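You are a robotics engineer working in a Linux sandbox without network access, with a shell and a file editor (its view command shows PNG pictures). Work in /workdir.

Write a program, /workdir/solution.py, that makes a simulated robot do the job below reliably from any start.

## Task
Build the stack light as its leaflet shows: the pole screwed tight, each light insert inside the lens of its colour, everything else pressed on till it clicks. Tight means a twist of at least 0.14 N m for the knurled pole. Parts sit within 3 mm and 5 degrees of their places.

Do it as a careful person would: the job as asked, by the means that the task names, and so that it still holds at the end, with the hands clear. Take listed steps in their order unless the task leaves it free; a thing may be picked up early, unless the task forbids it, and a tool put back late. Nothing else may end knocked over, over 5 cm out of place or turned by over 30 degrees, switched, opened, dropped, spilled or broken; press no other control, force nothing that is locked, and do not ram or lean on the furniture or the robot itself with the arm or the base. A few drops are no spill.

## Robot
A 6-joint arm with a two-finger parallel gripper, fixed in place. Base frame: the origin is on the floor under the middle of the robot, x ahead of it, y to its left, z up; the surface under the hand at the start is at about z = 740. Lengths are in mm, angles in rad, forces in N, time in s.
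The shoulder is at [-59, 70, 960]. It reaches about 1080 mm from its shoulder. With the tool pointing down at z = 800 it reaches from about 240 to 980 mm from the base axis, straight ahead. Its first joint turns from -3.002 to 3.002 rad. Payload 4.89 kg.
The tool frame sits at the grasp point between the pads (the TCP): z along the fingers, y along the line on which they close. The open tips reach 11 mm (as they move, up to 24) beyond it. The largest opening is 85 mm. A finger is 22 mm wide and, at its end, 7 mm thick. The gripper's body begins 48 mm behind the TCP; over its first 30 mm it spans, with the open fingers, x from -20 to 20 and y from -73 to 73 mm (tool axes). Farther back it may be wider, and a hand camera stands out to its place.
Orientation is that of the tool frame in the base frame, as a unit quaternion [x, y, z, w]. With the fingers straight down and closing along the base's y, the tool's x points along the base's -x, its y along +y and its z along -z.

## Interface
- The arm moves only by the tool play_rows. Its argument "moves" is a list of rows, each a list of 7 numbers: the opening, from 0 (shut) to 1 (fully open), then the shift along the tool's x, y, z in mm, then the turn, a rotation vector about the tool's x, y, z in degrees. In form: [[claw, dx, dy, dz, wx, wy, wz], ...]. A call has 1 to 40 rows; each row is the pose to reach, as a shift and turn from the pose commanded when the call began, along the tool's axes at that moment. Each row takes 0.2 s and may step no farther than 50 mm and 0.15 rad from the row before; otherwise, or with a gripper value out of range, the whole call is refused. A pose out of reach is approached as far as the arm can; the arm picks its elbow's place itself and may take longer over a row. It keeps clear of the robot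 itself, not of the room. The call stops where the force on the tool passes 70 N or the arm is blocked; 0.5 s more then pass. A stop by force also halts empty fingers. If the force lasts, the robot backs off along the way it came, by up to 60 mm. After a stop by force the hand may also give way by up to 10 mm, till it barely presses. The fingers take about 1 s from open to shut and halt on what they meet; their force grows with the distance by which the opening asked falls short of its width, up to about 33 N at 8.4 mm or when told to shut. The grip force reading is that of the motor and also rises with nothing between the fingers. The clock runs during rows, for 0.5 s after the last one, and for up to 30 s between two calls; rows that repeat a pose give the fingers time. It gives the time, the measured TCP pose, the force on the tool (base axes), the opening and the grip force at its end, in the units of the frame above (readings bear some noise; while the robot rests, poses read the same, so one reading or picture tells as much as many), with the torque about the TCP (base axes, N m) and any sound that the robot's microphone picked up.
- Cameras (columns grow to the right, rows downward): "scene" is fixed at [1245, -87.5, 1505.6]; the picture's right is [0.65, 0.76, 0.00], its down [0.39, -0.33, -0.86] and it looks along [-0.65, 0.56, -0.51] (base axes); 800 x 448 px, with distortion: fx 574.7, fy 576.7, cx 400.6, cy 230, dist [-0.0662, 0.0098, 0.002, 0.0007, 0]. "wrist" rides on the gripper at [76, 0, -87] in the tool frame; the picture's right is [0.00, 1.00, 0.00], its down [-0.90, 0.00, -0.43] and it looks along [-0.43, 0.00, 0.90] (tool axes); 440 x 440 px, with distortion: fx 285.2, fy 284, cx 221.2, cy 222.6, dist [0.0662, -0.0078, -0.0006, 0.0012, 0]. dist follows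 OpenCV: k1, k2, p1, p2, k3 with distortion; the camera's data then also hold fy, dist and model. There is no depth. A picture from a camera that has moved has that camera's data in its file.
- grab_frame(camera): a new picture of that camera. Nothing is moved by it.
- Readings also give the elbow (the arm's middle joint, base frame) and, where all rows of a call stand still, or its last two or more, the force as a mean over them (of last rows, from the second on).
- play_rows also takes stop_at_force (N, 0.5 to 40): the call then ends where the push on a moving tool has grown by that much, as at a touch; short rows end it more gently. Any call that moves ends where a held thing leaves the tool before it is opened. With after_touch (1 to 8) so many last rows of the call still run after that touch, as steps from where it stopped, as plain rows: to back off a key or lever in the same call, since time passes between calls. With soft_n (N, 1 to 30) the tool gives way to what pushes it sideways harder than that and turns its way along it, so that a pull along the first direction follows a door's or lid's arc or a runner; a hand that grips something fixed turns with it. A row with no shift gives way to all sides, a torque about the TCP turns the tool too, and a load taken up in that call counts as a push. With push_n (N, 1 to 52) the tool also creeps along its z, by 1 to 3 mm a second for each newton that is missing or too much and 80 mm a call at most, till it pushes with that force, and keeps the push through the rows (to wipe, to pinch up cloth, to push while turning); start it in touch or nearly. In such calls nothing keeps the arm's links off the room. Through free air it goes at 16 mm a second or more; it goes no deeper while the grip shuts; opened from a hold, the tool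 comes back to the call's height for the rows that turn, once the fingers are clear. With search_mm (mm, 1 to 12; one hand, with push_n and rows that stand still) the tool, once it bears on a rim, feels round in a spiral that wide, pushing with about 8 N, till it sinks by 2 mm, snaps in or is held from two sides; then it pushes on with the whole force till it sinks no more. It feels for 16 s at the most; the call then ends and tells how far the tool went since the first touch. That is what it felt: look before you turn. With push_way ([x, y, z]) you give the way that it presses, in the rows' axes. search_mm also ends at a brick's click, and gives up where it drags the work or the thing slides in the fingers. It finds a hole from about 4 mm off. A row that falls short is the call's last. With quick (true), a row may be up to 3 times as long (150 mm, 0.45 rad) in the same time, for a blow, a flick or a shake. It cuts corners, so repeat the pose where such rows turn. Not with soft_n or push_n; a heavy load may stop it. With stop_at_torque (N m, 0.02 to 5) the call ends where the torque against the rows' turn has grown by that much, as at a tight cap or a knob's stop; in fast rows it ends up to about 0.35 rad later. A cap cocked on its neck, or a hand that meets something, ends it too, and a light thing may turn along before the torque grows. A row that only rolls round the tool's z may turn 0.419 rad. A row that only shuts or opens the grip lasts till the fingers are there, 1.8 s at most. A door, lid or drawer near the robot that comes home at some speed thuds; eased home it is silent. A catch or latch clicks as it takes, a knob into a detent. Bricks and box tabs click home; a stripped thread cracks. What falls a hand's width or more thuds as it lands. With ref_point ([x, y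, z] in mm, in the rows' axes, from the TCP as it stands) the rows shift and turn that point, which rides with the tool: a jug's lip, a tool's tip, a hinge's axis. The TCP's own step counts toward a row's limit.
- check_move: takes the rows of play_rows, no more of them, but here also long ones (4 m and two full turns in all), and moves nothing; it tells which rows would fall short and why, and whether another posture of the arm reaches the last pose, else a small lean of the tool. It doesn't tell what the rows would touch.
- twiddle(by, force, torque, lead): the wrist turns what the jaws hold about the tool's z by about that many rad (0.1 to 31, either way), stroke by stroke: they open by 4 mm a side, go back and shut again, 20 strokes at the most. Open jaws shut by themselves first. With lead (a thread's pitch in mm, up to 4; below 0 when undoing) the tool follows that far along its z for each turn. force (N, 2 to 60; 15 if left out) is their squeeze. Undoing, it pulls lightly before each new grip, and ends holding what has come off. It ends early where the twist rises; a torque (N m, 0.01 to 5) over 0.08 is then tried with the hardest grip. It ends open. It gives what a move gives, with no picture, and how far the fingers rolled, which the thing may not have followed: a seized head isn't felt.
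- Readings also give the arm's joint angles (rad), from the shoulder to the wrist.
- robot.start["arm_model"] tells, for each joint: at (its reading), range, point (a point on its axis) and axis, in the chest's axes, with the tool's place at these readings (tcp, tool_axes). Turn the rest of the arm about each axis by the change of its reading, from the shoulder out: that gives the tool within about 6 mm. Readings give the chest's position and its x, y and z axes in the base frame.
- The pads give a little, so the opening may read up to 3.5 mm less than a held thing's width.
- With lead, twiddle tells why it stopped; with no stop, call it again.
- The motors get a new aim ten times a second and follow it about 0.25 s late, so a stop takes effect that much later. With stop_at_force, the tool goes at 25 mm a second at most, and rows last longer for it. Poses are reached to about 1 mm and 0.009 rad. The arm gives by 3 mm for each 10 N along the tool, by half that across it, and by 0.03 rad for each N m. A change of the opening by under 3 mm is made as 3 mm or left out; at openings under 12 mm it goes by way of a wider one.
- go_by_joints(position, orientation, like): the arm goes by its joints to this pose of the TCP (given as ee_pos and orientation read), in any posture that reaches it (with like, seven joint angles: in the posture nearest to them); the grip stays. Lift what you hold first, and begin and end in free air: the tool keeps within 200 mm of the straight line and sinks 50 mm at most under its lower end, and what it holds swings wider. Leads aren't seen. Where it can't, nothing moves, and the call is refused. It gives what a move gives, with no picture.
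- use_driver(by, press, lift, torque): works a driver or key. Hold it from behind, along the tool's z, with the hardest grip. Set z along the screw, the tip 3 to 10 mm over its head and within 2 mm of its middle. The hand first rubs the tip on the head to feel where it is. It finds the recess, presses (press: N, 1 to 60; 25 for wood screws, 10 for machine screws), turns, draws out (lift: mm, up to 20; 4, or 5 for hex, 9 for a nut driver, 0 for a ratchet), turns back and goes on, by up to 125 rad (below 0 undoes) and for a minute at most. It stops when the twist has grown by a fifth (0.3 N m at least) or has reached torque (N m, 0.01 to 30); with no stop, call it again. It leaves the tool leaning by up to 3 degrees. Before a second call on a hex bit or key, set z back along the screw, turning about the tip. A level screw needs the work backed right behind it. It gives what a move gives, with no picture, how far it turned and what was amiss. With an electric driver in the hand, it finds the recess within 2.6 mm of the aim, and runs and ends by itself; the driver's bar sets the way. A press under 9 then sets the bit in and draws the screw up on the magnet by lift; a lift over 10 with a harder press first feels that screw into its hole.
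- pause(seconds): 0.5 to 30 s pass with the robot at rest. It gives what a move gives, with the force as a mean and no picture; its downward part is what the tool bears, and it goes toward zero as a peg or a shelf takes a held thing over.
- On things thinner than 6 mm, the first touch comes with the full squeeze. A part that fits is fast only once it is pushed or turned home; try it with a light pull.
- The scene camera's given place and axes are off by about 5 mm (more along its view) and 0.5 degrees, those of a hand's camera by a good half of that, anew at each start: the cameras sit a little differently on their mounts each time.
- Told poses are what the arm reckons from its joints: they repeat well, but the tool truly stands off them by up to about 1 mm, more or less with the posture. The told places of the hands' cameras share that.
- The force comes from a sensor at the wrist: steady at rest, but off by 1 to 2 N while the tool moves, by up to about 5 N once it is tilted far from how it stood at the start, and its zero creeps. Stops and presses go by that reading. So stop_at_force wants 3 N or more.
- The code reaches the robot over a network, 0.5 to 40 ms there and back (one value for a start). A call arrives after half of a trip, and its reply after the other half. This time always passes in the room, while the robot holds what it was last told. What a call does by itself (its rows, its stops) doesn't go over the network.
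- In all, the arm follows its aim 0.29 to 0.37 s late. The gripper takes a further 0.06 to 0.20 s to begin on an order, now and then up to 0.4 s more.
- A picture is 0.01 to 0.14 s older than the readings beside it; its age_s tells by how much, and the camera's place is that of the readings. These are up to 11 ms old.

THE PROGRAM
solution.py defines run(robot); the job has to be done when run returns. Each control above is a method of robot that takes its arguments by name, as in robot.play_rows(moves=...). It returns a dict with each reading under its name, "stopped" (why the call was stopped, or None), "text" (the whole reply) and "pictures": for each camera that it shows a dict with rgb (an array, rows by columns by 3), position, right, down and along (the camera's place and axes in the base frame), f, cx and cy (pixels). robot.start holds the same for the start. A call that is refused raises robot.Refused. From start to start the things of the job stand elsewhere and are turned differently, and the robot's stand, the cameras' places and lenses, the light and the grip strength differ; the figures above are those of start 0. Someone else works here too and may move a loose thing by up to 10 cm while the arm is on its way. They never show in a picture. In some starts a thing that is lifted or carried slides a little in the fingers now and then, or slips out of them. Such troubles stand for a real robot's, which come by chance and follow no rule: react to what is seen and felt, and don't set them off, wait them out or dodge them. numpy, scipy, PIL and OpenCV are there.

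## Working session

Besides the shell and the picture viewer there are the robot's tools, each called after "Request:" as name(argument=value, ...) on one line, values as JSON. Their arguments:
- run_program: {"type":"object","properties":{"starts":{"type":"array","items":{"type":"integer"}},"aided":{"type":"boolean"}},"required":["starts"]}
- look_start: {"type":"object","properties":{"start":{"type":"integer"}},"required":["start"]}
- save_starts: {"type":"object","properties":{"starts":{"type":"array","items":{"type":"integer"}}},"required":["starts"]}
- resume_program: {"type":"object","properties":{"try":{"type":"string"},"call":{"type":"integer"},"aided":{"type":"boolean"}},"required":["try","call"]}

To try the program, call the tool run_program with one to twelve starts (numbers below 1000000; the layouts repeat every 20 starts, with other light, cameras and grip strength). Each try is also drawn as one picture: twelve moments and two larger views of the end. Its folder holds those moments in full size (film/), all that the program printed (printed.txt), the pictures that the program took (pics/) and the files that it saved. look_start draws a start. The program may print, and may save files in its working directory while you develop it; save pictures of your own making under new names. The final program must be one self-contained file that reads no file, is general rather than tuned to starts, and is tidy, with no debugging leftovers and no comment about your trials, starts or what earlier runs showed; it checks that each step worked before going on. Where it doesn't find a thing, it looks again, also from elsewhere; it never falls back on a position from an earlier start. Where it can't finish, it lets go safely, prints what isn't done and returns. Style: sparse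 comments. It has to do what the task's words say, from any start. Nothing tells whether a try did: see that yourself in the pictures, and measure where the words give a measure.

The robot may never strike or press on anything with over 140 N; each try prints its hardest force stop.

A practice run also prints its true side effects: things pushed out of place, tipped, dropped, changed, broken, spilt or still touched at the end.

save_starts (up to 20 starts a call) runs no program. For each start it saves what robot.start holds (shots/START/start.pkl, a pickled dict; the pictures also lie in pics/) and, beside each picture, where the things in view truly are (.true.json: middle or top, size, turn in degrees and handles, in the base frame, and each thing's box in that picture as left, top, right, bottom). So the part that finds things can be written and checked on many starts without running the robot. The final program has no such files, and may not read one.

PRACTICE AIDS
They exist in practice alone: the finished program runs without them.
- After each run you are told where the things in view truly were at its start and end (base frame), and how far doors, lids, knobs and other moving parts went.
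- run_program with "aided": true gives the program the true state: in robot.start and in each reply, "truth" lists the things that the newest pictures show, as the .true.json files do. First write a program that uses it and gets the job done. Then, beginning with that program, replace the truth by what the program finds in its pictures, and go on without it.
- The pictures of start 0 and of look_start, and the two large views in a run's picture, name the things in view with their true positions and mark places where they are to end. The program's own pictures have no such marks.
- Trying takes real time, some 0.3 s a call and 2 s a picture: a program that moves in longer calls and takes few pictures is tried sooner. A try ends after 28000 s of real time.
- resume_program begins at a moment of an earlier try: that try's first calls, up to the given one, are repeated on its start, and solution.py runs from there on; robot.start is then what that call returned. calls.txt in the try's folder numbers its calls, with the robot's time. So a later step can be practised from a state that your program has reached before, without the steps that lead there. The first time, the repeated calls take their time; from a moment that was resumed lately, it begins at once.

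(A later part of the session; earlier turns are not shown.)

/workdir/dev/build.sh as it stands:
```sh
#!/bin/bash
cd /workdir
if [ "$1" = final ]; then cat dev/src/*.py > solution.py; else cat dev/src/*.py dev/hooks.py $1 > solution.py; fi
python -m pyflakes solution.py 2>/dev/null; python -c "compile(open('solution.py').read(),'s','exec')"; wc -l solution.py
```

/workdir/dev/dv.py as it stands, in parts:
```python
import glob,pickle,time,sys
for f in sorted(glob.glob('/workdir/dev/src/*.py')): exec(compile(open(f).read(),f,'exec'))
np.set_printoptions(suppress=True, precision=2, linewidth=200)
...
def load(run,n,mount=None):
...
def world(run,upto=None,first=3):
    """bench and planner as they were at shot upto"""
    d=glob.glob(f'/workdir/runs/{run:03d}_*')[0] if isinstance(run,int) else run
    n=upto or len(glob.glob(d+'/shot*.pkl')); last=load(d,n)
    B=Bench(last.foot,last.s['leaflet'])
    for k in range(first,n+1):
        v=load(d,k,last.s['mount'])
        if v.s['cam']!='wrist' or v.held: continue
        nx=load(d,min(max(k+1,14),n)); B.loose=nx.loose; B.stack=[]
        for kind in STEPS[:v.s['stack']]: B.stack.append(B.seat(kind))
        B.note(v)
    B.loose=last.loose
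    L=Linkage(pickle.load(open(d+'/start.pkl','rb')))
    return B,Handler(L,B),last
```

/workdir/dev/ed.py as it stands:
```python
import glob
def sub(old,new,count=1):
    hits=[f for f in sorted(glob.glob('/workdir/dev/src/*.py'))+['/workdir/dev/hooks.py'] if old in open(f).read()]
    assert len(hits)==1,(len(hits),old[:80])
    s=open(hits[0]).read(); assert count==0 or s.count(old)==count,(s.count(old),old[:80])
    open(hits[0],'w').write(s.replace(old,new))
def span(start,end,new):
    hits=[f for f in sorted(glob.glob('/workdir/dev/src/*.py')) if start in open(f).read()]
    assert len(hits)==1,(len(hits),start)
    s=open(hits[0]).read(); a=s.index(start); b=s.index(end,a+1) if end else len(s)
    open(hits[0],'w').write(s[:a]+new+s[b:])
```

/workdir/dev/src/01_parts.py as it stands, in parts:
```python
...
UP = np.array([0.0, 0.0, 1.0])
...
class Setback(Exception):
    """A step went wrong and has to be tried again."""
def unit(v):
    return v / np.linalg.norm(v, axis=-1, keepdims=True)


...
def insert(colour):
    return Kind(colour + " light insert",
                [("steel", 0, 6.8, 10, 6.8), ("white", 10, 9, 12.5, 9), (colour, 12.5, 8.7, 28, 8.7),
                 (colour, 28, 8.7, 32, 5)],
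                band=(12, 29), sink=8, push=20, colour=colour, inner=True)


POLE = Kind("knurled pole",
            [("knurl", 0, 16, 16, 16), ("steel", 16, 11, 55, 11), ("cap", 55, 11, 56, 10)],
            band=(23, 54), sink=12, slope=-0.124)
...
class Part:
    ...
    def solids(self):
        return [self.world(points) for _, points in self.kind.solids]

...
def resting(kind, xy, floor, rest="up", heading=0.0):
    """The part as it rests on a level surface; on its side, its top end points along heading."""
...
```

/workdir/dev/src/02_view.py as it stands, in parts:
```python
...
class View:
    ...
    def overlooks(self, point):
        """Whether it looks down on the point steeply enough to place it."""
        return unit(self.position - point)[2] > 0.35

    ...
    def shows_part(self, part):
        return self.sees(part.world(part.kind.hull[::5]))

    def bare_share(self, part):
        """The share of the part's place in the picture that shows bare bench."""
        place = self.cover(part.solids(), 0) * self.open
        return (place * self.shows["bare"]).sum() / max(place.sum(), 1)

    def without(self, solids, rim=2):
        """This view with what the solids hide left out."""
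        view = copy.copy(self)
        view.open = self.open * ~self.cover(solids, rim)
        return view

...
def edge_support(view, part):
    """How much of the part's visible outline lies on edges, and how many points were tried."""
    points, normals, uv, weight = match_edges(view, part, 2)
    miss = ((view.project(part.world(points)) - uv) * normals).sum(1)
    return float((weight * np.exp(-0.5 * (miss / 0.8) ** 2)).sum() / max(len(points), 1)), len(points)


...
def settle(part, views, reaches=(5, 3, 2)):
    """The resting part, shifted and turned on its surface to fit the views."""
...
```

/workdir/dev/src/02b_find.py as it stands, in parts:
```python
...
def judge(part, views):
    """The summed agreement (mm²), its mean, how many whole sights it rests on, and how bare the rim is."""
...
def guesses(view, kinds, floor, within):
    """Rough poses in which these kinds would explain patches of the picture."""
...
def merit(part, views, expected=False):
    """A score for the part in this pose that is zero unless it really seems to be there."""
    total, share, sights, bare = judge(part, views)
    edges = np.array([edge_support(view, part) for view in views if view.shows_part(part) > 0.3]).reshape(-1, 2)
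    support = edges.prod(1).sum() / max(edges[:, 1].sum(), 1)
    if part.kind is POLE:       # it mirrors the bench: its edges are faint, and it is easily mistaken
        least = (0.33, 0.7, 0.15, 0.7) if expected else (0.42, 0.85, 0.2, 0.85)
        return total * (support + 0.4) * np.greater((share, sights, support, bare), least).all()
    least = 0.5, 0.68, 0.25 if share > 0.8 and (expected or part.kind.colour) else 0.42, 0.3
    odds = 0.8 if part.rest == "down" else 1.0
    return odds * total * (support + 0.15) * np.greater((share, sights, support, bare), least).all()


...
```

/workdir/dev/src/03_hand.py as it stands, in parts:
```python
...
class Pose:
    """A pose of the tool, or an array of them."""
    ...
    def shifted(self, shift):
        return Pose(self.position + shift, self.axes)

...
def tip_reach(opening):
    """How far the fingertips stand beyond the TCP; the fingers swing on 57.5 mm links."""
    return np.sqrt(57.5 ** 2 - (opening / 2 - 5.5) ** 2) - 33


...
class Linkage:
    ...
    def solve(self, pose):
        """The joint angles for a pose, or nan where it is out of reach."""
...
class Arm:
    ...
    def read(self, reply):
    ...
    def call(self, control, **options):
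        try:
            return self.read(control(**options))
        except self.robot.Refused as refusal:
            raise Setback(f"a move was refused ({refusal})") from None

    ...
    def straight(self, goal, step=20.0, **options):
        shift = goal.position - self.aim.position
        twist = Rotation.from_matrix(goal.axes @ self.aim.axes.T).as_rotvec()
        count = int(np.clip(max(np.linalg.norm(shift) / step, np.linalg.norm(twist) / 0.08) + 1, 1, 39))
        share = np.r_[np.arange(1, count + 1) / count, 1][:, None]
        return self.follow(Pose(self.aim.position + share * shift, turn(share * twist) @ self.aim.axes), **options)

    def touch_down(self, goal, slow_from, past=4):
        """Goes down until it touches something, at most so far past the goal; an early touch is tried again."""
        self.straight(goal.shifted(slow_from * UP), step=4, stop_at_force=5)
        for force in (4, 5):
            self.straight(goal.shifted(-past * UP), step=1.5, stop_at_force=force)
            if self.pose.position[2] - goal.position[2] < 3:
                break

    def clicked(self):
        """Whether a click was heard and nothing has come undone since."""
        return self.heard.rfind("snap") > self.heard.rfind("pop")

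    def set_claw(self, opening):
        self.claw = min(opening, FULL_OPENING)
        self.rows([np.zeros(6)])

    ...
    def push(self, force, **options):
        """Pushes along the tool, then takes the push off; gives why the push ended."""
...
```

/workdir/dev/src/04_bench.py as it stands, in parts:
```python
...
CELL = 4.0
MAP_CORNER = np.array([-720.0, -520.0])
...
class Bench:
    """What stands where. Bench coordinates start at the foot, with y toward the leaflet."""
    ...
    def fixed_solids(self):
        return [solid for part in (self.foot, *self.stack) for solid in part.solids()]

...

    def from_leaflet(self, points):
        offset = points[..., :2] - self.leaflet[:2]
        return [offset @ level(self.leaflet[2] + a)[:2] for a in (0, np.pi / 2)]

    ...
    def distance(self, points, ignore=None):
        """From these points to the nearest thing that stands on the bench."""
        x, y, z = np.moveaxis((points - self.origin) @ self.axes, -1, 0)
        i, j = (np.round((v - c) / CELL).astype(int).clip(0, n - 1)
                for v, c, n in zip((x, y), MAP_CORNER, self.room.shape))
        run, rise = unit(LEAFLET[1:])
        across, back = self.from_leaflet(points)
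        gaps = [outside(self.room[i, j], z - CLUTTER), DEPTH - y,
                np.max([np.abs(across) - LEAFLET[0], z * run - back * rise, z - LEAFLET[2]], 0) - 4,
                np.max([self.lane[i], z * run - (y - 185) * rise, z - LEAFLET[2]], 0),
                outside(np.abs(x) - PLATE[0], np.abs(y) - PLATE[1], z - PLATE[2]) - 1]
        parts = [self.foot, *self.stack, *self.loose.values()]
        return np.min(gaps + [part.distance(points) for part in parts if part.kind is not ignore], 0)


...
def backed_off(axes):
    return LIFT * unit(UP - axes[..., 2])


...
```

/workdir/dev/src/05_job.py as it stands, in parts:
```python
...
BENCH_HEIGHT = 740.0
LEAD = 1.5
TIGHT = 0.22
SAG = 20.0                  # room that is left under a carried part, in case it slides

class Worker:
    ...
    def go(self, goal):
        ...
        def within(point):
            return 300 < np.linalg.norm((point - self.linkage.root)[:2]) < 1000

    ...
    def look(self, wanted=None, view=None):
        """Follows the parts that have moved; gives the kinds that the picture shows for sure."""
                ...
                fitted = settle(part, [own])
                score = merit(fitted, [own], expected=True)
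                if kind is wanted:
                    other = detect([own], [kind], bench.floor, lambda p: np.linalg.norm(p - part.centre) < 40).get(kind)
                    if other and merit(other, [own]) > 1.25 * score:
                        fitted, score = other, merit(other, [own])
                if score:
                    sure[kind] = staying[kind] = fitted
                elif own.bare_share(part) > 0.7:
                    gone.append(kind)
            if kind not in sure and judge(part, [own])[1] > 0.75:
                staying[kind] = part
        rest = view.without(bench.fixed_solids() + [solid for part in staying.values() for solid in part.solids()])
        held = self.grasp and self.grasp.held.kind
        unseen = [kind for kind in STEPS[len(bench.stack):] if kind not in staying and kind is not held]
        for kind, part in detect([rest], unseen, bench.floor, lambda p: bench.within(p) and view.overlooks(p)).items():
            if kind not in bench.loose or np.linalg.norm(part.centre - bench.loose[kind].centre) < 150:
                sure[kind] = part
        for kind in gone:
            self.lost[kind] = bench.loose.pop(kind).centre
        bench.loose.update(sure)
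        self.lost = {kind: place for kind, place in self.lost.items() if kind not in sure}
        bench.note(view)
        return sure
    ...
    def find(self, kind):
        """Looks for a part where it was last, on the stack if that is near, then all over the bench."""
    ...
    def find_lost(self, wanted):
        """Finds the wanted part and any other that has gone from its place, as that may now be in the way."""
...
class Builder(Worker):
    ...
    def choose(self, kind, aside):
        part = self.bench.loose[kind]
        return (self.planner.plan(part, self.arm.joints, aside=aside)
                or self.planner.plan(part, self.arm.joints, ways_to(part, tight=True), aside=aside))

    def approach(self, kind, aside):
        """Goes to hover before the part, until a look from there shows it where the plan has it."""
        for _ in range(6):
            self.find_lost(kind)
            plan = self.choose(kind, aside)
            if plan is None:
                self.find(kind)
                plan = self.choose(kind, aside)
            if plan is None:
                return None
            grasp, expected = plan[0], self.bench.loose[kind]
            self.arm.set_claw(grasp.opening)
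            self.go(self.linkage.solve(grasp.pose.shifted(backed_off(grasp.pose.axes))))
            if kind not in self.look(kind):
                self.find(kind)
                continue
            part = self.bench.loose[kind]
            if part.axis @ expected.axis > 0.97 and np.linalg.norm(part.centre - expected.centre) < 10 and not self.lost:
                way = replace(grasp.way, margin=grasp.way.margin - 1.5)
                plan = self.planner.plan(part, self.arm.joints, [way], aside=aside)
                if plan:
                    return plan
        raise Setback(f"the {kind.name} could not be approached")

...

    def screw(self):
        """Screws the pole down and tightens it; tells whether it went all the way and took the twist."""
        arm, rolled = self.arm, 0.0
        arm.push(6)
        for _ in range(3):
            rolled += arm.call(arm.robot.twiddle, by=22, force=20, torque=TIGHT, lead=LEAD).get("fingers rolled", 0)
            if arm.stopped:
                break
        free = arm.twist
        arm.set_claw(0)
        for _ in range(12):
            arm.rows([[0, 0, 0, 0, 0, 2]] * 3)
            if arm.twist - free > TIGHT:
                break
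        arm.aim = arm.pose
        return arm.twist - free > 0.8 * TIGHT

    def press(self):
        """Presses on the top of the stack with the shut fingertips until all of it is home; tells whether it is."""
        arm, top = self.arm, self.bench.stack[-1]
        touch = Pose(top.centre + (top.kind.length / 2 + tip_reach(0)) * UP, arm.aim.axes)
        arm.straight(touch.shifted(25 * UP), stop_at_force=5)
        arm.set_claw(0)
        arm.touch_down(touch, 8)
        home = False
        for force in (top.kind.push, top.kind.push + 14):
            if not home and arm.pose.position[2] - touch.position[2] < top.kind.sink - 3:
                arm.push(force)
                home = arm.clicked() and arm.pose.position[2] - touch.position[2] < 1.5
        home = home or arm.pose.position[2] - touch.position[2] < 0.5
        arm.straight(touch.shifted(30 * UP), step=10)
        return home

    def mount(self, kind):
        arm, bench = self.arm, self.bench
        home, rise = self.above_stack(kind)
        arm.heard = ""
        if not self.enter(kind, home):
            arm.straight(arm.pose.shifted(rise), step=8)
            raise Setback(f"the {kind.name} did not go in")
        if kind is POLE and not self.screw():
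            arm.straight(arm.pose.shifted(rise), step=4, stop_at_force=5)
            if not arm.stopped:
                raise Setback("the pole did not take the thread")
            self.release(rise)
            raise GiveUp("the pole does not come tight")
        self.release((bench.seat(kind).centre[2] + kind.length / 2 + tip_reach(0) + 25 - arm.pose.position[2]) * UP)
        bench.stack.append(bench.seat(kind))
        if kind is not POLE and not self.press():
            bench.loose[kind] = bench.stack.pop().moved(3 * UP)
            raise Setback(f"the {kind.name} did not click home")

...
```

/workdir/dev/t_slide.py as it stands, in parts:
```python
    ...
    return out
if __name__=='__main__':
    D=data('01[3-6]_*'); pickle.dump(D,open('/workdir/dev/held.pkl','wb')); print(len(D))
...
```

View /workdir/view/a.png

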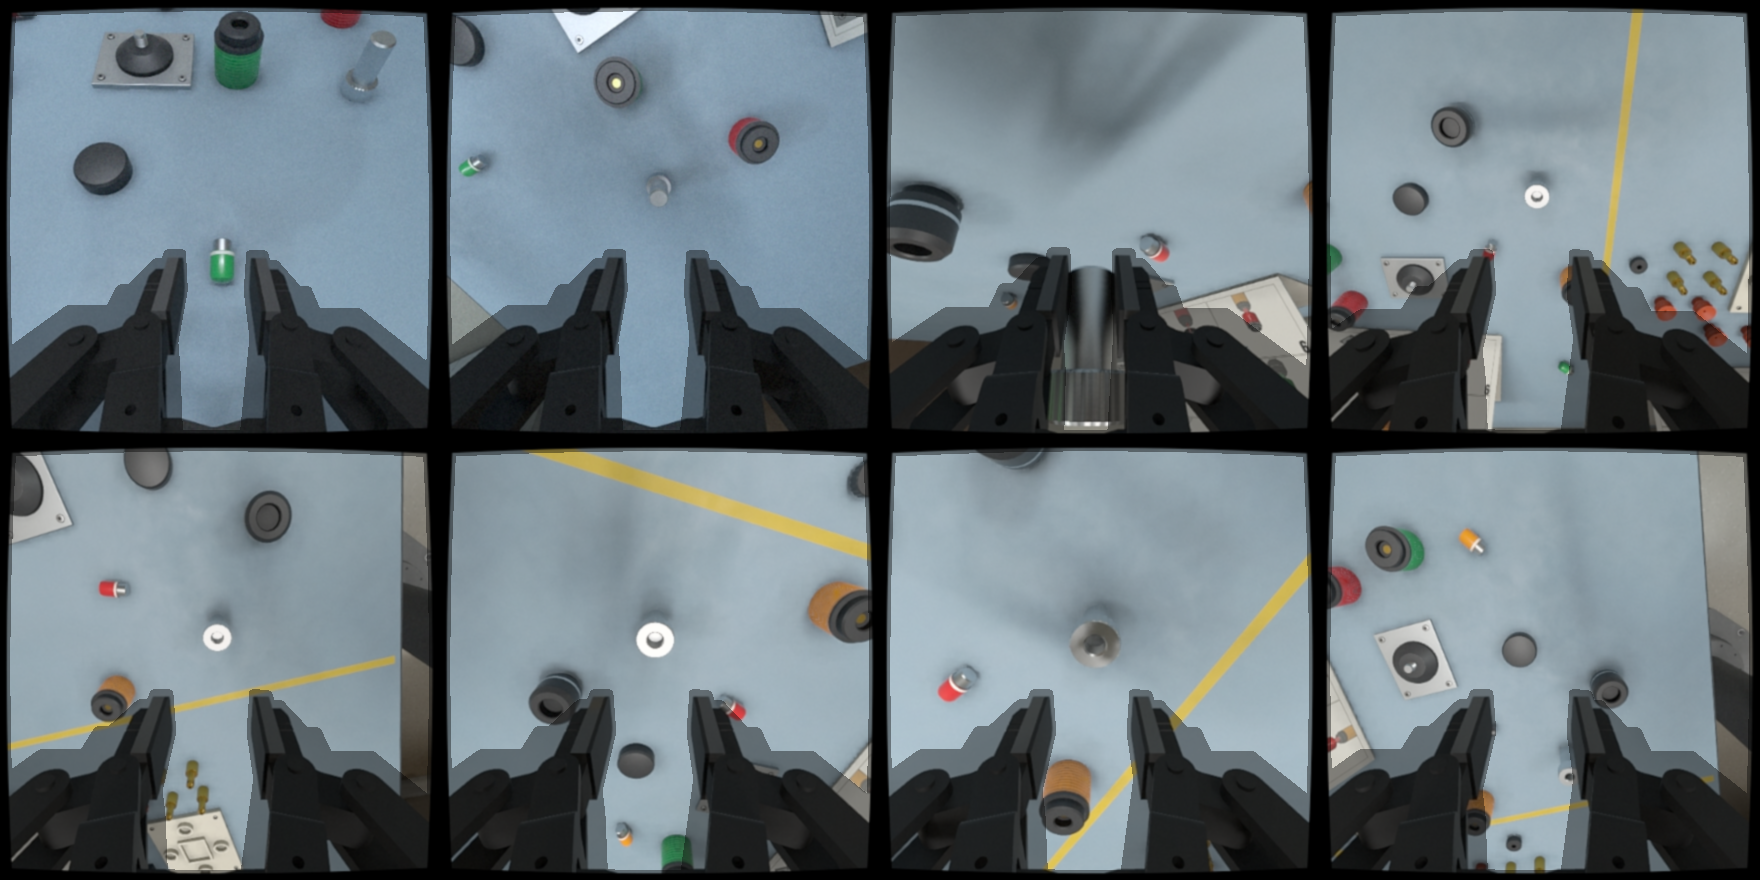

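```bash
cd /workdir; cat > dev/t_pole.py <<'E'
import sys; sys.path.insert(0,'/workdir/dev')
from dv import *
from multiprocessing import Pool
def one(d):
    rows=[]; got={}
    for f in sorted(glob.glob(d+'/shot*.pkl')):
        s=pickle.load(open(f,'rb')); n=int(f[-7:-4])
        if s['cam']!='wrist' or not s['truth'] or not s['mount'].any() or (s['held'] and 'pole' in s['held'][0]): continue
        t=[x for x in s['truth'] if 'pole' in x['name']]
        if not t or t[0]['centre'][2]>770: continue
        t=t[0]; rest='up' if t['tilt']<10 else 'down' if t['tilt']>170 else 'side'
        if got.get(rest,0)>=(4 if rest=='side' else 12): continue
        v=load(d,n); c=np.array(t['centre'])
        if np.linalg.norm(c-v.position)>480 or not v.overlooks(c) or v.shows_part(resting(POLE,c,740))<0.9: continue
        got[rest]=got.get(rest,0)+1
        B=Bench(v.foot,v.s['leaflet']); B.loose={k:p for k,p in v.loose.items() if k is not POLE}
        w=v.without(B.fixed_solids()+[q for p in B.loose.values() for q in p.solids()])
        if w.shows_part(resting(POLE,c,740))<0.9: continue
        C=[]
        for g in guesses(w,[POLE],740,B.within):
            g=settle(g,[w],(4,3,2)); C.append((g.rest,np.linalg.norm(g.centre-c),*judge(g,[w]),edge_support(w,g)[0]))
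        true=None
        if rest!='side':
            g=settle(resting(POLE,c,740,rest),[w]); true=(rest,np.linalg.norm(g.centre-c),*judge(g,[w]),edge_support(w,g)[0],w.bare_share(g))
        rows.append(dict(d=d,n=n,rest=rest,C=C,true=true,dist=np.linalg.norm(c-v.position),steep=unit(v.position-c)[2]))
    return rows
if __name__=='__main__':
    with Pool(2) as p: R=sum(p.map(one,sorted(glob.glob('/workdir/runs/01[3469]_*'))),[])
    pickle.dump(R,open('/tmp/pole.pkl','wb')); print(len(R))
E
time OMP_NUM_THREADS=1 python dev/t_pole.py; python - <<'E'
import pickle,numpy as np
np.set_printoptions(suppress=True,precision=2,linewidth=200)
R=pickle.load(open('/tmp/pole.pkl','rb'))
for name,least in (('strict',(0.42,0.85,0.85,0.2)),('lenient',(0.33,0.7,0.7,0.15)),('loose',(0.2,0.7,0.7,0.15))):
  for rest in ('up','down','side'):
    res={'ok':0,'wrongpose':0,'false':0,'none':0}
    for r in R:
        if r['rest']!=rest: continue
        C=[c for c in r['C'] if np.greater(c[3:7],least).all()]
        if not C: res['none']+=1; continue
        b=max(C,key=lambda c:c[2]*(c[6]+.4))
        res['ok' if b[0]==rest and b[1]<6 else 'wrongpose' if b[1]<45 else 'false']+=1
    print(name,rest,res)
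T=np.array([(r['dist'],r['steep'],*r['true'][1:]) for r in R if r['true']]); print(np.percentile(T,[0,5,25,50,75,100],axis=0))
print(T[T[:,-1]>0.6])
E
```

```text
139
strict up {'ok': 27, 'wrongpose': 0, 'false': 0, 'none': 12}
strict down {'ok': 9, 'wrongpose': 2, 'false': 2, 'none': 3}
strict side {'ok': 78, 'wrongpose': 4, 'false': 0, 'none': 2}
lenient up {'ok': 26, 'wrongpose': 0, 'false': 3, 'none': 10}
lenient down {'ok': 10, 'wrongpose': 2, 'false': 3, 'none': 1}
lenient side {'ok': 79, 'wrongpose': 4, 'false': 0, 'none': 1}
loose up {'ok': 26, 'wrongpose': 0, 'false': 3, 'none': 10}
loose down {'ok': 10, 'wrongpose': 2, 'false': 3, 'none': 1}
loose side {'ok': 79, 'wrongpose': 4, 'false': 0, 'none': 1}
[[ 173.52    0.4     0.06  186.72    0.09    1.      0.99    0.23    0.16]
 [ 188.14    0.56    0.38  244.15    0.13    1.      1.      0.31    0.29]
 [ 196.28    0.92    0.67  656.84    0.56    1.      1.      0.42    0.47]
 [ 203.83    0.92    0.95  708.58    0.62    1.      1.      0.47    0.5 ]
 [ 343.46    0.94    1.26  832.8     0.73    1.      1.      0.53    0.53]
 [ 462.47    0.99    8.73 1286.98    1.09    1.      1.      0.77    0.86]]
[[177.22   0.58   1.21 216.45   0.14   1.     1.     0.55   0.72]
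 [178.2    0.59   0.99 263.6    0.17   1.     0.99   0.54   0.72]
 [462.47   0.4    8.73 186.72   0.09   1.     1.     0.77   0.86]
 [334.96   0.56   1.22 249.34   0.13   1.     1.     0.64   0.79]
 [336.9    0.56   0.82 274.95   0.14   1.     1.     0.64   0.79]
 [337.5    0.55   0.96 241.     0.12   1.     1.     0.65   0.8 ]
 [336.5    0.56   0.99 273.31   0.14   1.     1.     0.63   0.79]
 [336.26   0.56   1.12 245.5    0.13   1.     1.     0.66   0.8 ]
 [173.52   0.6    0.11 322.13   0.2    1.     1.     0.57   0.72]
 [405.8    0.84   1.69 667.43   0.48   1.     1.     0.73   0.71]]
real	0m31.975s
user	0m59.451s
sys	0m1.113s
```

```bash
cd /workdir; python - <<'E'
import pickle,numpy as np
np.set_printoptions(suppress=True,precision=2,linewidth=200)
R=pickle.load(open('/tmp/pole.pkl','rb'))
least=(0.42,0.85,0.85,0.2)
for r in R:
    C=[c for c in r['C'] if np.greater(c[3:7],least).all()]
    b=max(C,key=lambda c:c[2]*(c[6]+.4)) if C else None
    if b and b[0]==r['rest'] and b[1]<6: continue
    if r['steep']<0.65: continue
    print(r['d'][-11:],r['n'],r['rest'],'%.0f %.2f'%(r['dist'],r['steep']),'best',b and (b[0],np.array(b[1:])),'| true',r['true'] and np.array(r['true'][1:]))
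    for c in r['C']:
        if c[1]<12 and c[0]==r['rest']: print('         cand',c[0],np.array(c[1:]))
E
```

```text
/013_start1 18 up 194 0.91 best None | true [  0.77 670.44   0.58   1.     1.     0.46   0.52]
014_start10 18 up 199 0.93 best None | true [  0.91 629.85   0.56   1.     1.     0.31   0.51]
/014_start5 20 up 199 0.92 best None | true [  1.3  653.5    0.58   1.     1.     0.45   0.52]
/014_start6 18 up 192 0.92 best None | true [  0.89 670.12   0.59   1.     1.     0.42   0.5 ]
/014_start8 16 up 202 0.93 best None | true [  0.73 640.53   0.56   1.     1.     0.42   0.53]
016_start16 14 side 188 0.94 best None | true None
         cand side [   3.4  1118.86    0.7     1.      1.      0.14]
         cand side [  4.56 937.67   0.6    1.     0.93   0.15]
016_start16 22 up 195 0.92 best None | true [  1.24 676.4    0.59   1.     1.     0.31   0.51]
019_start31 49 down 347 0.94 best ('down', array([   7.43, 1098.62,    0.88,    1.  ,    1.  ,    0.46])) | true [   0.81 1093.35    0.89    1.      1.      0.45    0.31]
         cand down [   7.43 1098.62    0.88    1.      1.      0.46]
019_start31 56 down 235 0.77 best None | true [  0.94 639.63   0.41   1.     1.     0.49   0.58]
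         cand down [  0.94 639.63   0.41   1.     1.     0.49]
019_start34 46 down 260 0.95 best ('down', array([   6.13, 1084.2 ,    0.87,    1.  ,    1.  ,    0.42])) | true [   0.52 1050.32    0.86    1.      1.      0.39    0.32]
         cand down [   6.13 1084.2     0.87    1.      1.      0.42]
019_start34 47 down 202 0.95 best None | true [   1.24 1014.27    0.81    1.      1.      0.27    0.34]
```

```bash
cd /workdir; python - <<'E'
import pickle,numpy as np
np.set_printoptions(suppress=True,precision=2,linewidth=200)
R=pickle.load(open('/tmp/pole.pkl','rb'))
F=[(r['d'][-11:],r['n'],c[0],np.array(c[1:])) for r in R for c in r['C'] if c[1]>45 and c[4]>0.7 and c[5]>0.7]
F.sort(key=lambda f:-(f[3][2]+f[3][5]))
for f in F[:14]: print(f)
T=[min([c for c in r['C'] if c[1]<6 and c[0]=='side'],key=lambda c:c[1],default=None) for r in R if r['rest']=='side']
T=np.array([t[1:] for t in T if t]); print(len(T)); print(np.percentile(T,[0,5,25,50],axis=0))
E
```

```text
('019_start31', 52, 'side', array([ 735.01, 1531.55,    0.97,    0.85,    0.73,    0.42]))
('/014_start7', 11, 'side', array([ 375.28, 1467.02,    0.93,    0.86,    0.75,    0.38]))
('019_start31', 62, 'side', array([376.75, 876.79,   0.62,   0.77,   0.83,   0.57]))
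('019_start31', 65, 'up', array([357.07, 645.65,   0.68,   0.77,   1.  ,   0.45]))
('/014_start7', 11, 'down', array([188.72, 874.4 ,   0.62,   1.  ,   0.79,   0.5 ]))
('019_start31', 65, 'down', array([361.88, 624.52,   0.68,   0.73,   1.  ,   0.39]))
('019_start31', 65, 'side', array([359.37, 637.11,   0.67,   0.8 ,   0.91,   0.26]))
('/014_start7', 11, 'down', array([364.86, 879.77,   0.63,   0.82,   0.82,   0.27]))
('/014_start7', 11, 'side', array([200.5 , 826.92,   0.51,   1.  ,   0.73,   0.39]))
('/014_start7', 10, 'down', array([175.93, 644.46,   0.42,   0.92,   0.84,   0.47]))
('/014_start7', 11, 'side', array([190.01, 897.24,   0.55,   1.  ,   0.73,   0.33]))
('/014_start7', 11, 'up', array([189.78, 738.17,   0.55,   1.  ,   0.74,   0.29]))
('/013_start1', 12, 'side', array([ 134.7 , 1051.28,    0.53,    1.  ,    0.7 ,    0.3 ]))
('019_start31', 55, 'side', array([ 71.02, 804.35,   0.54,   1.  ,   0.99,   0.28]))
82
[[   0.4   736.24    0.44    0.92    0.89    0.14]
 [   0.47  806.4     0.48    1.      0.96    0.27]
 [   0.81 1014.58    0.64    1.      0.99    0.38]
 [   1.05 1218.41    0.74    1.      1.      0.46]]
```

```bash
cd /workdir; python - <<'E'
import sys; sys.path.insert(0,'dev')
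from ed import *
sub('''        least = (0.33, 0.7, 0.15, 0.7) if expected else (0.42, 0.85, 0.2, 0.85)
        return total * (support + 0.4) * np.greater((share, sights, support, bare), least).all()
''','''        least = (0.05, 0.5, 0.7, 0.12, 0.7) if expected else (0.25, 0.65, 0.85, 0.15, 0.85)
        return total * (support + 0.4) * np.greater((share, share + support, sights, support, bare), least).all()
''')
sub('elif own.bare_share(part) > 0.7:','elif own.bare_share(part) > 0.7 and edge_support(own, part)[0] < 0.3:')
span('''        for _ in range(6):
            self.find_lost(kind)''','''        raise Setback(f"the {kind.name} could not be approached")''','''        for tries in range(6):
            self.find_lost(kind)
            plan = self.choose(kind, aside)
            if plan is None:
                self.find(kind)
                plan = self.choose(kind, aside)
            if plan is None:
                return None
            grasp, expected = plan[0], self.bench.loose[kind]
            self.arm.set_claw(grasp.opening)
            self.go(self.linkage.solve(grasp.pose.shifted(backed_off(grasp.pose.axes))))
            if kind not in self.look(kind):
                self.find(kind)
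                continue
            part = self.bench.loose[kind]
            moved = part.axis @ expected.axis < 0.97 or np.linalg.norm(part.centre - expected.centre) > 10
            if not moved and (tries > 1 or not self.lost):
                way = replace(grasp.way, margin=grasp.way.margin - 1.5)
                plan = self.planner.plan(part, self.arm.joints, [way], aside=aside)
                if plan:
                    return plan
''')
E
cat dev/t_survey.py | head -40
```

```text
exec(open('dev/dv.py').read())
NM={'terminal base':'black terminal base','top cover':'black top cover'}
def one(d):
    if not glob.glob(d+'/truth.pkl'): return d+' -'
    T=pickle.load(open(d+'/truth.pkl','rb')); n=len(glob.glob(d+'/shot*.pkl'))
    last=load(d,n); V=[load(d,k,last.s['mount']) for k in range(8,n+1)]
    B=Bench(last.foot,last.s['leaflet']); t=time.time(); C=[v.without(B.fixed_solids()) for v in V]
    r=detect(C[:6],STEPS,740,B.within); out=d[-3:]+f' {time.time()-t:.0f}s'
    for k in STEPS:
        p=r.get(k); tc=np.array(T[NM.get(k.name,k.name)]['centre'])
        if p is None: out+=f' |{k.name} MISSING'; continue
        e=np.linalg.norm(p.centre-tc); es=np.array([edge_support(v,p) for v in C[:6] if v.shows_part(p)>.3])
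        out+=f' |{p.rest[0]} {e:.1f} {judge(p,C[:6])[1]:.2f} {judge(p,C[:6])[3]:.2f} {es.prod(1).sum()/es[:,1].sum():.2f}'
    # false positives: mask the true parts and look again, all views and single ones
    M=[v.without([s for p in r.values() for s in p.solids()],3) for v in C]
    for j,vs in enumerate([M[:6]]+[[v] for v in M]):
        for k,p in detect(vs,STEPS,740,B.within).items():
            out+=f'\n    FALSE view {j} {k.name} {p.rest} {((p.centre-B.origin)@B.axes).round()} {np.array(judge(p,vs))} {np.array([edge_support(v,p)[0] for v in vs if v.shows_part(p)>.3])}'
    for j,v in enumerate(C):
        p=r.get(POLE)
        if p and v.shows_part(p)>.8:
            q=detect([v],[POLE],740,lambda x:np.linalg.norm(x-p.centre)<60).get(POLE)
            out+=(f'\n    pole {j}' if j==0 else f' {j}:')+(f' {np.linalg.norm(q.centre-p.centre):.1f},{np.degrees(angle_between(q.axis,p.axis)):.0f}d,{judge(q,[v])[1]:.2f},{edge_support(v,q)[0]:.2f}' if q else ' none')
    return out
from multiprocessing import Pool
with Pool(2) as P:
    for o in P.imap(one,sorted(glob.glob(sys.argv[1]))): print(o)
```

```bash
cd /workdir; OMP_NUM_THREADS=1 python dev/t_survey.py 'runs/008_*' | cut -c1-260
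```

```text
t20 9s |s 2.1 0.51 0.99 0.46 |u 0.4 0.83 1.00 0.55 |s 1.9 1.13 0.96 0.49 |u 0.9 0.95 0.90 0.57 |s 0.6 0.81 0.94 0.53 |u 1.1 0.88 0.94 0.50 |s 2.3 1.12 0.90 0.55 |u 1.7 0.92 0.78 0.66 |u 0.7 0.92 1.00 0.58 4: 1.9,9d,0.57,0.69 5: 1.8,5d,0.48,0.55 6: 1.7,8d,0.61,
t21 7s |s 0.7 0.68 0.99 0.45 |u 2.1 0.78 0.99 0.58 |s 1.4 1.29 0.99 0.53 |u 1.6 1.00 1.00 0.72 |s 1.2 1.17 0.96 0.66 |u 0.9 0.89 0.97 0.54 |s 1.4 1.07 0.96 0.64 |u 0.7 0.92 0.88 0.59 |u 1.3 0.93 1.00 0.73
    FALSE view 3 knurled pole up [-353.  -32.   28.] [573.35   0.46   1.     1.  ] [0.26] 3: 0.6,0d,0.69,0.48 4: 0.7,13d,0.81,0.34 5: 3.9,12d,0.70,0.52 6: 1.1,165d,0.79,0.39 7: 0.5,1d,0.91,0.53
t22 5s |s 1.2 0.72 1.00 0.58 |u 0.9 0.82 1.00 0.81 |s 1.1 1.36 1.00 0.63 |u 0.6 1.02 1.00 0.74 |s 1.0 1.10 0.96 0.71 |u 1.2 0.96 0.92 0.69 |s 1.3 0.97 0.98 0.53 |u 0.6 0.93 0.98 0.78 |u 1.3 0.99 1.00 0.87 5: 1.0,3d,0.86,0.51 6: 0.8,1d,0.67,0.38 7: 0.4,0d,0.83,
runs/008_start23 -
t24 7s |s 1.8 0.54 0.99 0.58 |u 1.4 0.82 1.00 0.85 |s 2.4 0.93 0.99 0.54 |u 1.0 0.99 1.00 0.82 |s 1.0 0.90 0.87 0.56 |u 1.4 0.90 0.90 0.62 |s 3.0 0.94 0.94 0.60 |u 2.0 0.95 0.98 0.61 |u 1.2 0.87 1.00 0.82
    FALSE view 3 knurled pole up [-352.  -30.   26.] [611.27   0.49   1.     1.  ] [0.26]
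    pole 0 1.0,0d,0.59,0.66 6: 1.2,1d,0.78,0.51 7: 0.8,0d,0.81,0.54
runs/008_start25 -
t26 6s |s 0.5 0.65 0.99 0.66 |u 0.9 0.84 1.00 0.71 |s 1.6 1.07 0.99 0.62 |u 0.9 0.97 0.88 0.80 |s 0.3 1.19 0.94 0.64 |u 0.8 0.96 0.96 0.67 |s 1.7 1.20 0.95 0.61 |u 0.6 1.01 0.97 0.68 |u 1.2 0.91 1.00 0.77
    FALSE view 3 knurled pole up [-356.  -31.   28.] [607.89   0.49   1.     1.  ] [0.27] 4: 0.7,1d,0.71,0.73 5: 0.9,1d,0.53,0.90 6: 1.3,0d,0.66,0.48 7: 1.0,0d,0.69,0.50
t27 6s |s 0.6 0.69 0.98 0.54 |u 0.4 0.80 0.97 0.78 |s 0.6 1.04 1.00 0.61 |u 0.5 1.01 1.00 0.78 |s 1.7 0.99 0.96 0.70 |u 0.7 0.86 0.98 0.78 |s 1.2 1.22 0.97 0.61 |u 0.7 0.91 0.98 0.81 |u 0.5 0.92 1.00 0.88 1: 5.3,1d,0.62,0.70 2: 0.7,0d,0.66,0.57 3: 0.4,1d,0.77,
t28 8s |s 2.8 0.64 0.97 0.45 |u 1.7 0.77 1.00 0.77 |s 0.9 1.19 1.00 0.47 |u 1.2 0.91 0.93 0.73 |s 1.4 0.88 0.94 0.55 |u 1.4 0.82 0.96 0.68 |s 1.5 1.13 0.94 0.63 |u 1.0 0.84 0.84 0.76 |u 1.7 0.82 1.00 0.80
    pole 0 0.5,0d,0.49,0.52 5: 2.9,157d,0.73,0.56 6: 3.0,10d,0.92,0.43 7: 3.0,10d,0.90,0.60 8: 3.2,9d,0.43,0.29
t29 4s |s 0.5 0.71 0.99 0.63 |u 0.5 0.74 1.00 0.85 |s 0.2 1.02 1.00 0.58 |u 0.1 0.95 1.00 0.75 |s 1.5 0.83 0.93 0.60 |u 0.1 0.82 0.98 0.76 |s 1.3 1.11 0.92 0.66 |u 0.6 0.91 1.00 0.80 |u 0.9 0.90 1.00 0.89
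    FALSE view 3 knurled pole up [-355.  -34.   28.] [566.28   0.44   1.     1.  ] [0.24]
    pole 0 6.1,2d,0.57,0.65 2: 0.3,0d,0.73,0.53 3: 2.4,8d,0.76,0.50 6: 0.2,0d,0.87,0.59 7: 0.3,0d,0.84,0.59 8: 3.4,0d,0.78,0.39
```

```bash
cd /workdir; python - <<'E'
import sys; sys.path.insert(0,'dev')
from ed import *
sub('''    def from_leaflet(self, points):''','''    def cell(self, points):
        at = np.round((((points - self.origin) @ self.axes)[..., :2] - MAP_CORNER) / CELL).astype(int)
        return tuple(np.moveaxis(at.clip(0, np.array(self.room.shape) - 1), -1, 0))

    def vacant(self, point):
        """Whether a part could have come to this place since the bench was mapped."""
        return self.within(point) and self.room[self.cell(point)] > 0

    def from_leaflet(self, points):''')
sub('''        i, j = (np.round((v - c) / CELL).astype(int).clip(0, n - 1)
                for v, c, n in zip((x, y), MAP_CORNER, self.room.shape))
''','''        i, j = self.cell(points)
''')
sub('lambda p: bench.within(p) and view.overlooks(p)','lambda p: bench.vacant(p) and view.overlooks(p)')
span('''        free = arm.twist
''','''    def mount(self, kind):''','''        if rolled < 0.6 * THREAD:
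            arm.call(arm.robot.twiddle, by=-rolled - np.pi, force=20, lead=-LEAD)
        free = arm.twist
        arm.set_claw(0)
        for _ in range(12 * (rolled >= 0.6 * THREAD)):
            arm.rows([[0, 0, 0, 0, 0, 2]] * 3)
            if arm.twist - free > TIGHT:
                break
        arm.aim = arm.pose
        return arm.twist - free > 0.8 * TIGHT

    def press(self):
        """Presses on the top of the stack with the shut fingertips until all of it is home; tells whether it is."""
        arm, top = self.arm, self.bench.stack[-1]
        touch = Pose(top.centre + (top.kind.length / 2 + tip_reach(0)) * UP, arm.aim.axes)
        arm.straight(touch.shifted(25 * UP), stop_at_force=5)
        arm.set_claw(0)
        for force, silent in ((top.kind.push, False), (top.kind.push + 14, True)):
            arm.touch_down(touch, 8, past=6)
            seated = arm.stopped and -2.5 < arm.pose.position[2] - touch.position[2] < top.kind.sink - 3
            if seated:
                arm.push(force)
            proud = arm.pose.position[2] - touch.position[2]
            arm.straight(touch.shifted(30 * UP), step=10)
            if not seated or proud < -2.5:
                return False
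            if proud < 1.5 and arm.clicked() or proud < 0.5 and silent:
                return True
        return False

''')
sub('LEAD = 1.5\n','LEAD = 1.5\nTHREAD = 6 * np.pi          # the pole is home after about this turn\n')
E
python - <<'E'
import re
s=open('/workdir/dev/src/05_job.py').read()
a=s.index('    def screw(self):'); b=s.index('    def press(self):')
s=s[:a]+'''    def screw(self):
        """Screws the pole down and tightens it; tells whether it went all the way and took the twist."""
        arm, rolled = self.arm, 0.0
        arm.push(6)
        for _ in range(3):
            rolled += arm.call(arm.robot.twiddle, by=22, force=20, torque=TIGHT, lead=LEAD).get("fingers rolled", 0)
            if arm.stopped:
                break
        cocked = rolled < 0.6 * THREAD
        if cocked:
            arm.call(arm.robot.twiddle, by=-rolled - np.pi, force=20, lead=-LEAD)
        free = arm.twist
        arm.set_claw(0)
        for _ in range(12):
            if not cocked and arm.twist - free < TIGHT:
                arm.rows([[0, 0, 0, 0, 0, 2]] * 3)
        arm.aim = arm.pose
        return not cocked and arm.twist - free > 0.8 * TIGHT

'''+s[b:]
open('/workdir/dev/src/05_job.py','w').write(s)
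E
awk '/^screw/{f=1} f{print; n++} n>12{exit}' runs/016_start11/log.txt | cut -c1-330; dev/build.sh
```

```text
screw
   #85 rows8 {'push_n': 6} t 154.5 p [ 574.7 -319.8  812.5] F [-0.3  1.4  4.9] M [-0.04, 0.02, 0.02] w 22.0 34.8  
   #86 rows8 {'push_n': 1} t 156.8 p [ 574.7 -319.8  812.5] F [0.3 0.6 1.5] M [-0.02, 0.02, 0.02] w 22.0 34.6  
   #87 twiddle {'by': 22, 'force': 20, 'torque': 0.22, 'lead': 1.5} t 220.2 p [ 574.5 -320.2  809. ] F [0.7 0.4 0.8] M [-0.06, 0.08, 0.01] w 32.5 0.1  {'fingers rolled': 17.802, 'strokes': 7}
   #88 twiddle {'by': 22, 'force': 20, 'torque': 0.22, 'lead': 1.5} t 242.4 p [ 575.6 -320.6  809.1] F [1.1 0.4 0.5] M [-0.09, 0.19, 0.0] w 32.5 0.0 the twist at the wrist rose to the torque asked for {'fingers rolled': 0.681, 'strokes': 2}
   #89 rows1  t 243.6 p [ 575.6 -320.6  809.2] F [1.1 0.4 0.6] M [-0.06, 0.12, 0.0] w 21.7 34.1  
   #90 rows3  t 244.8 p [ 575.6 -320.6  809.1] F [ 1.1 -0.1  1. ] M [-0.02, 0.22, 0.25] w 21.7 35.0  
  = screw True  [0.1s]
   #91 rows1  t 245.9 p [ 575.6 -320.6  809.1] F [1.3 0.1 0.9] M [-0.06, 0.18, 0.01] w 36.3 0.1  
   #92 rows6  t 247.8 p [ 575.3 -320.2  864.6] F [1.7 0.6 1. ] M [-0.08, 0.23, -0.01] w 36.3 0.0  
  = mount   [0.3s]
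  = handle   [1.7s]
  = fit   [9.6s]
1695 solution.py
```

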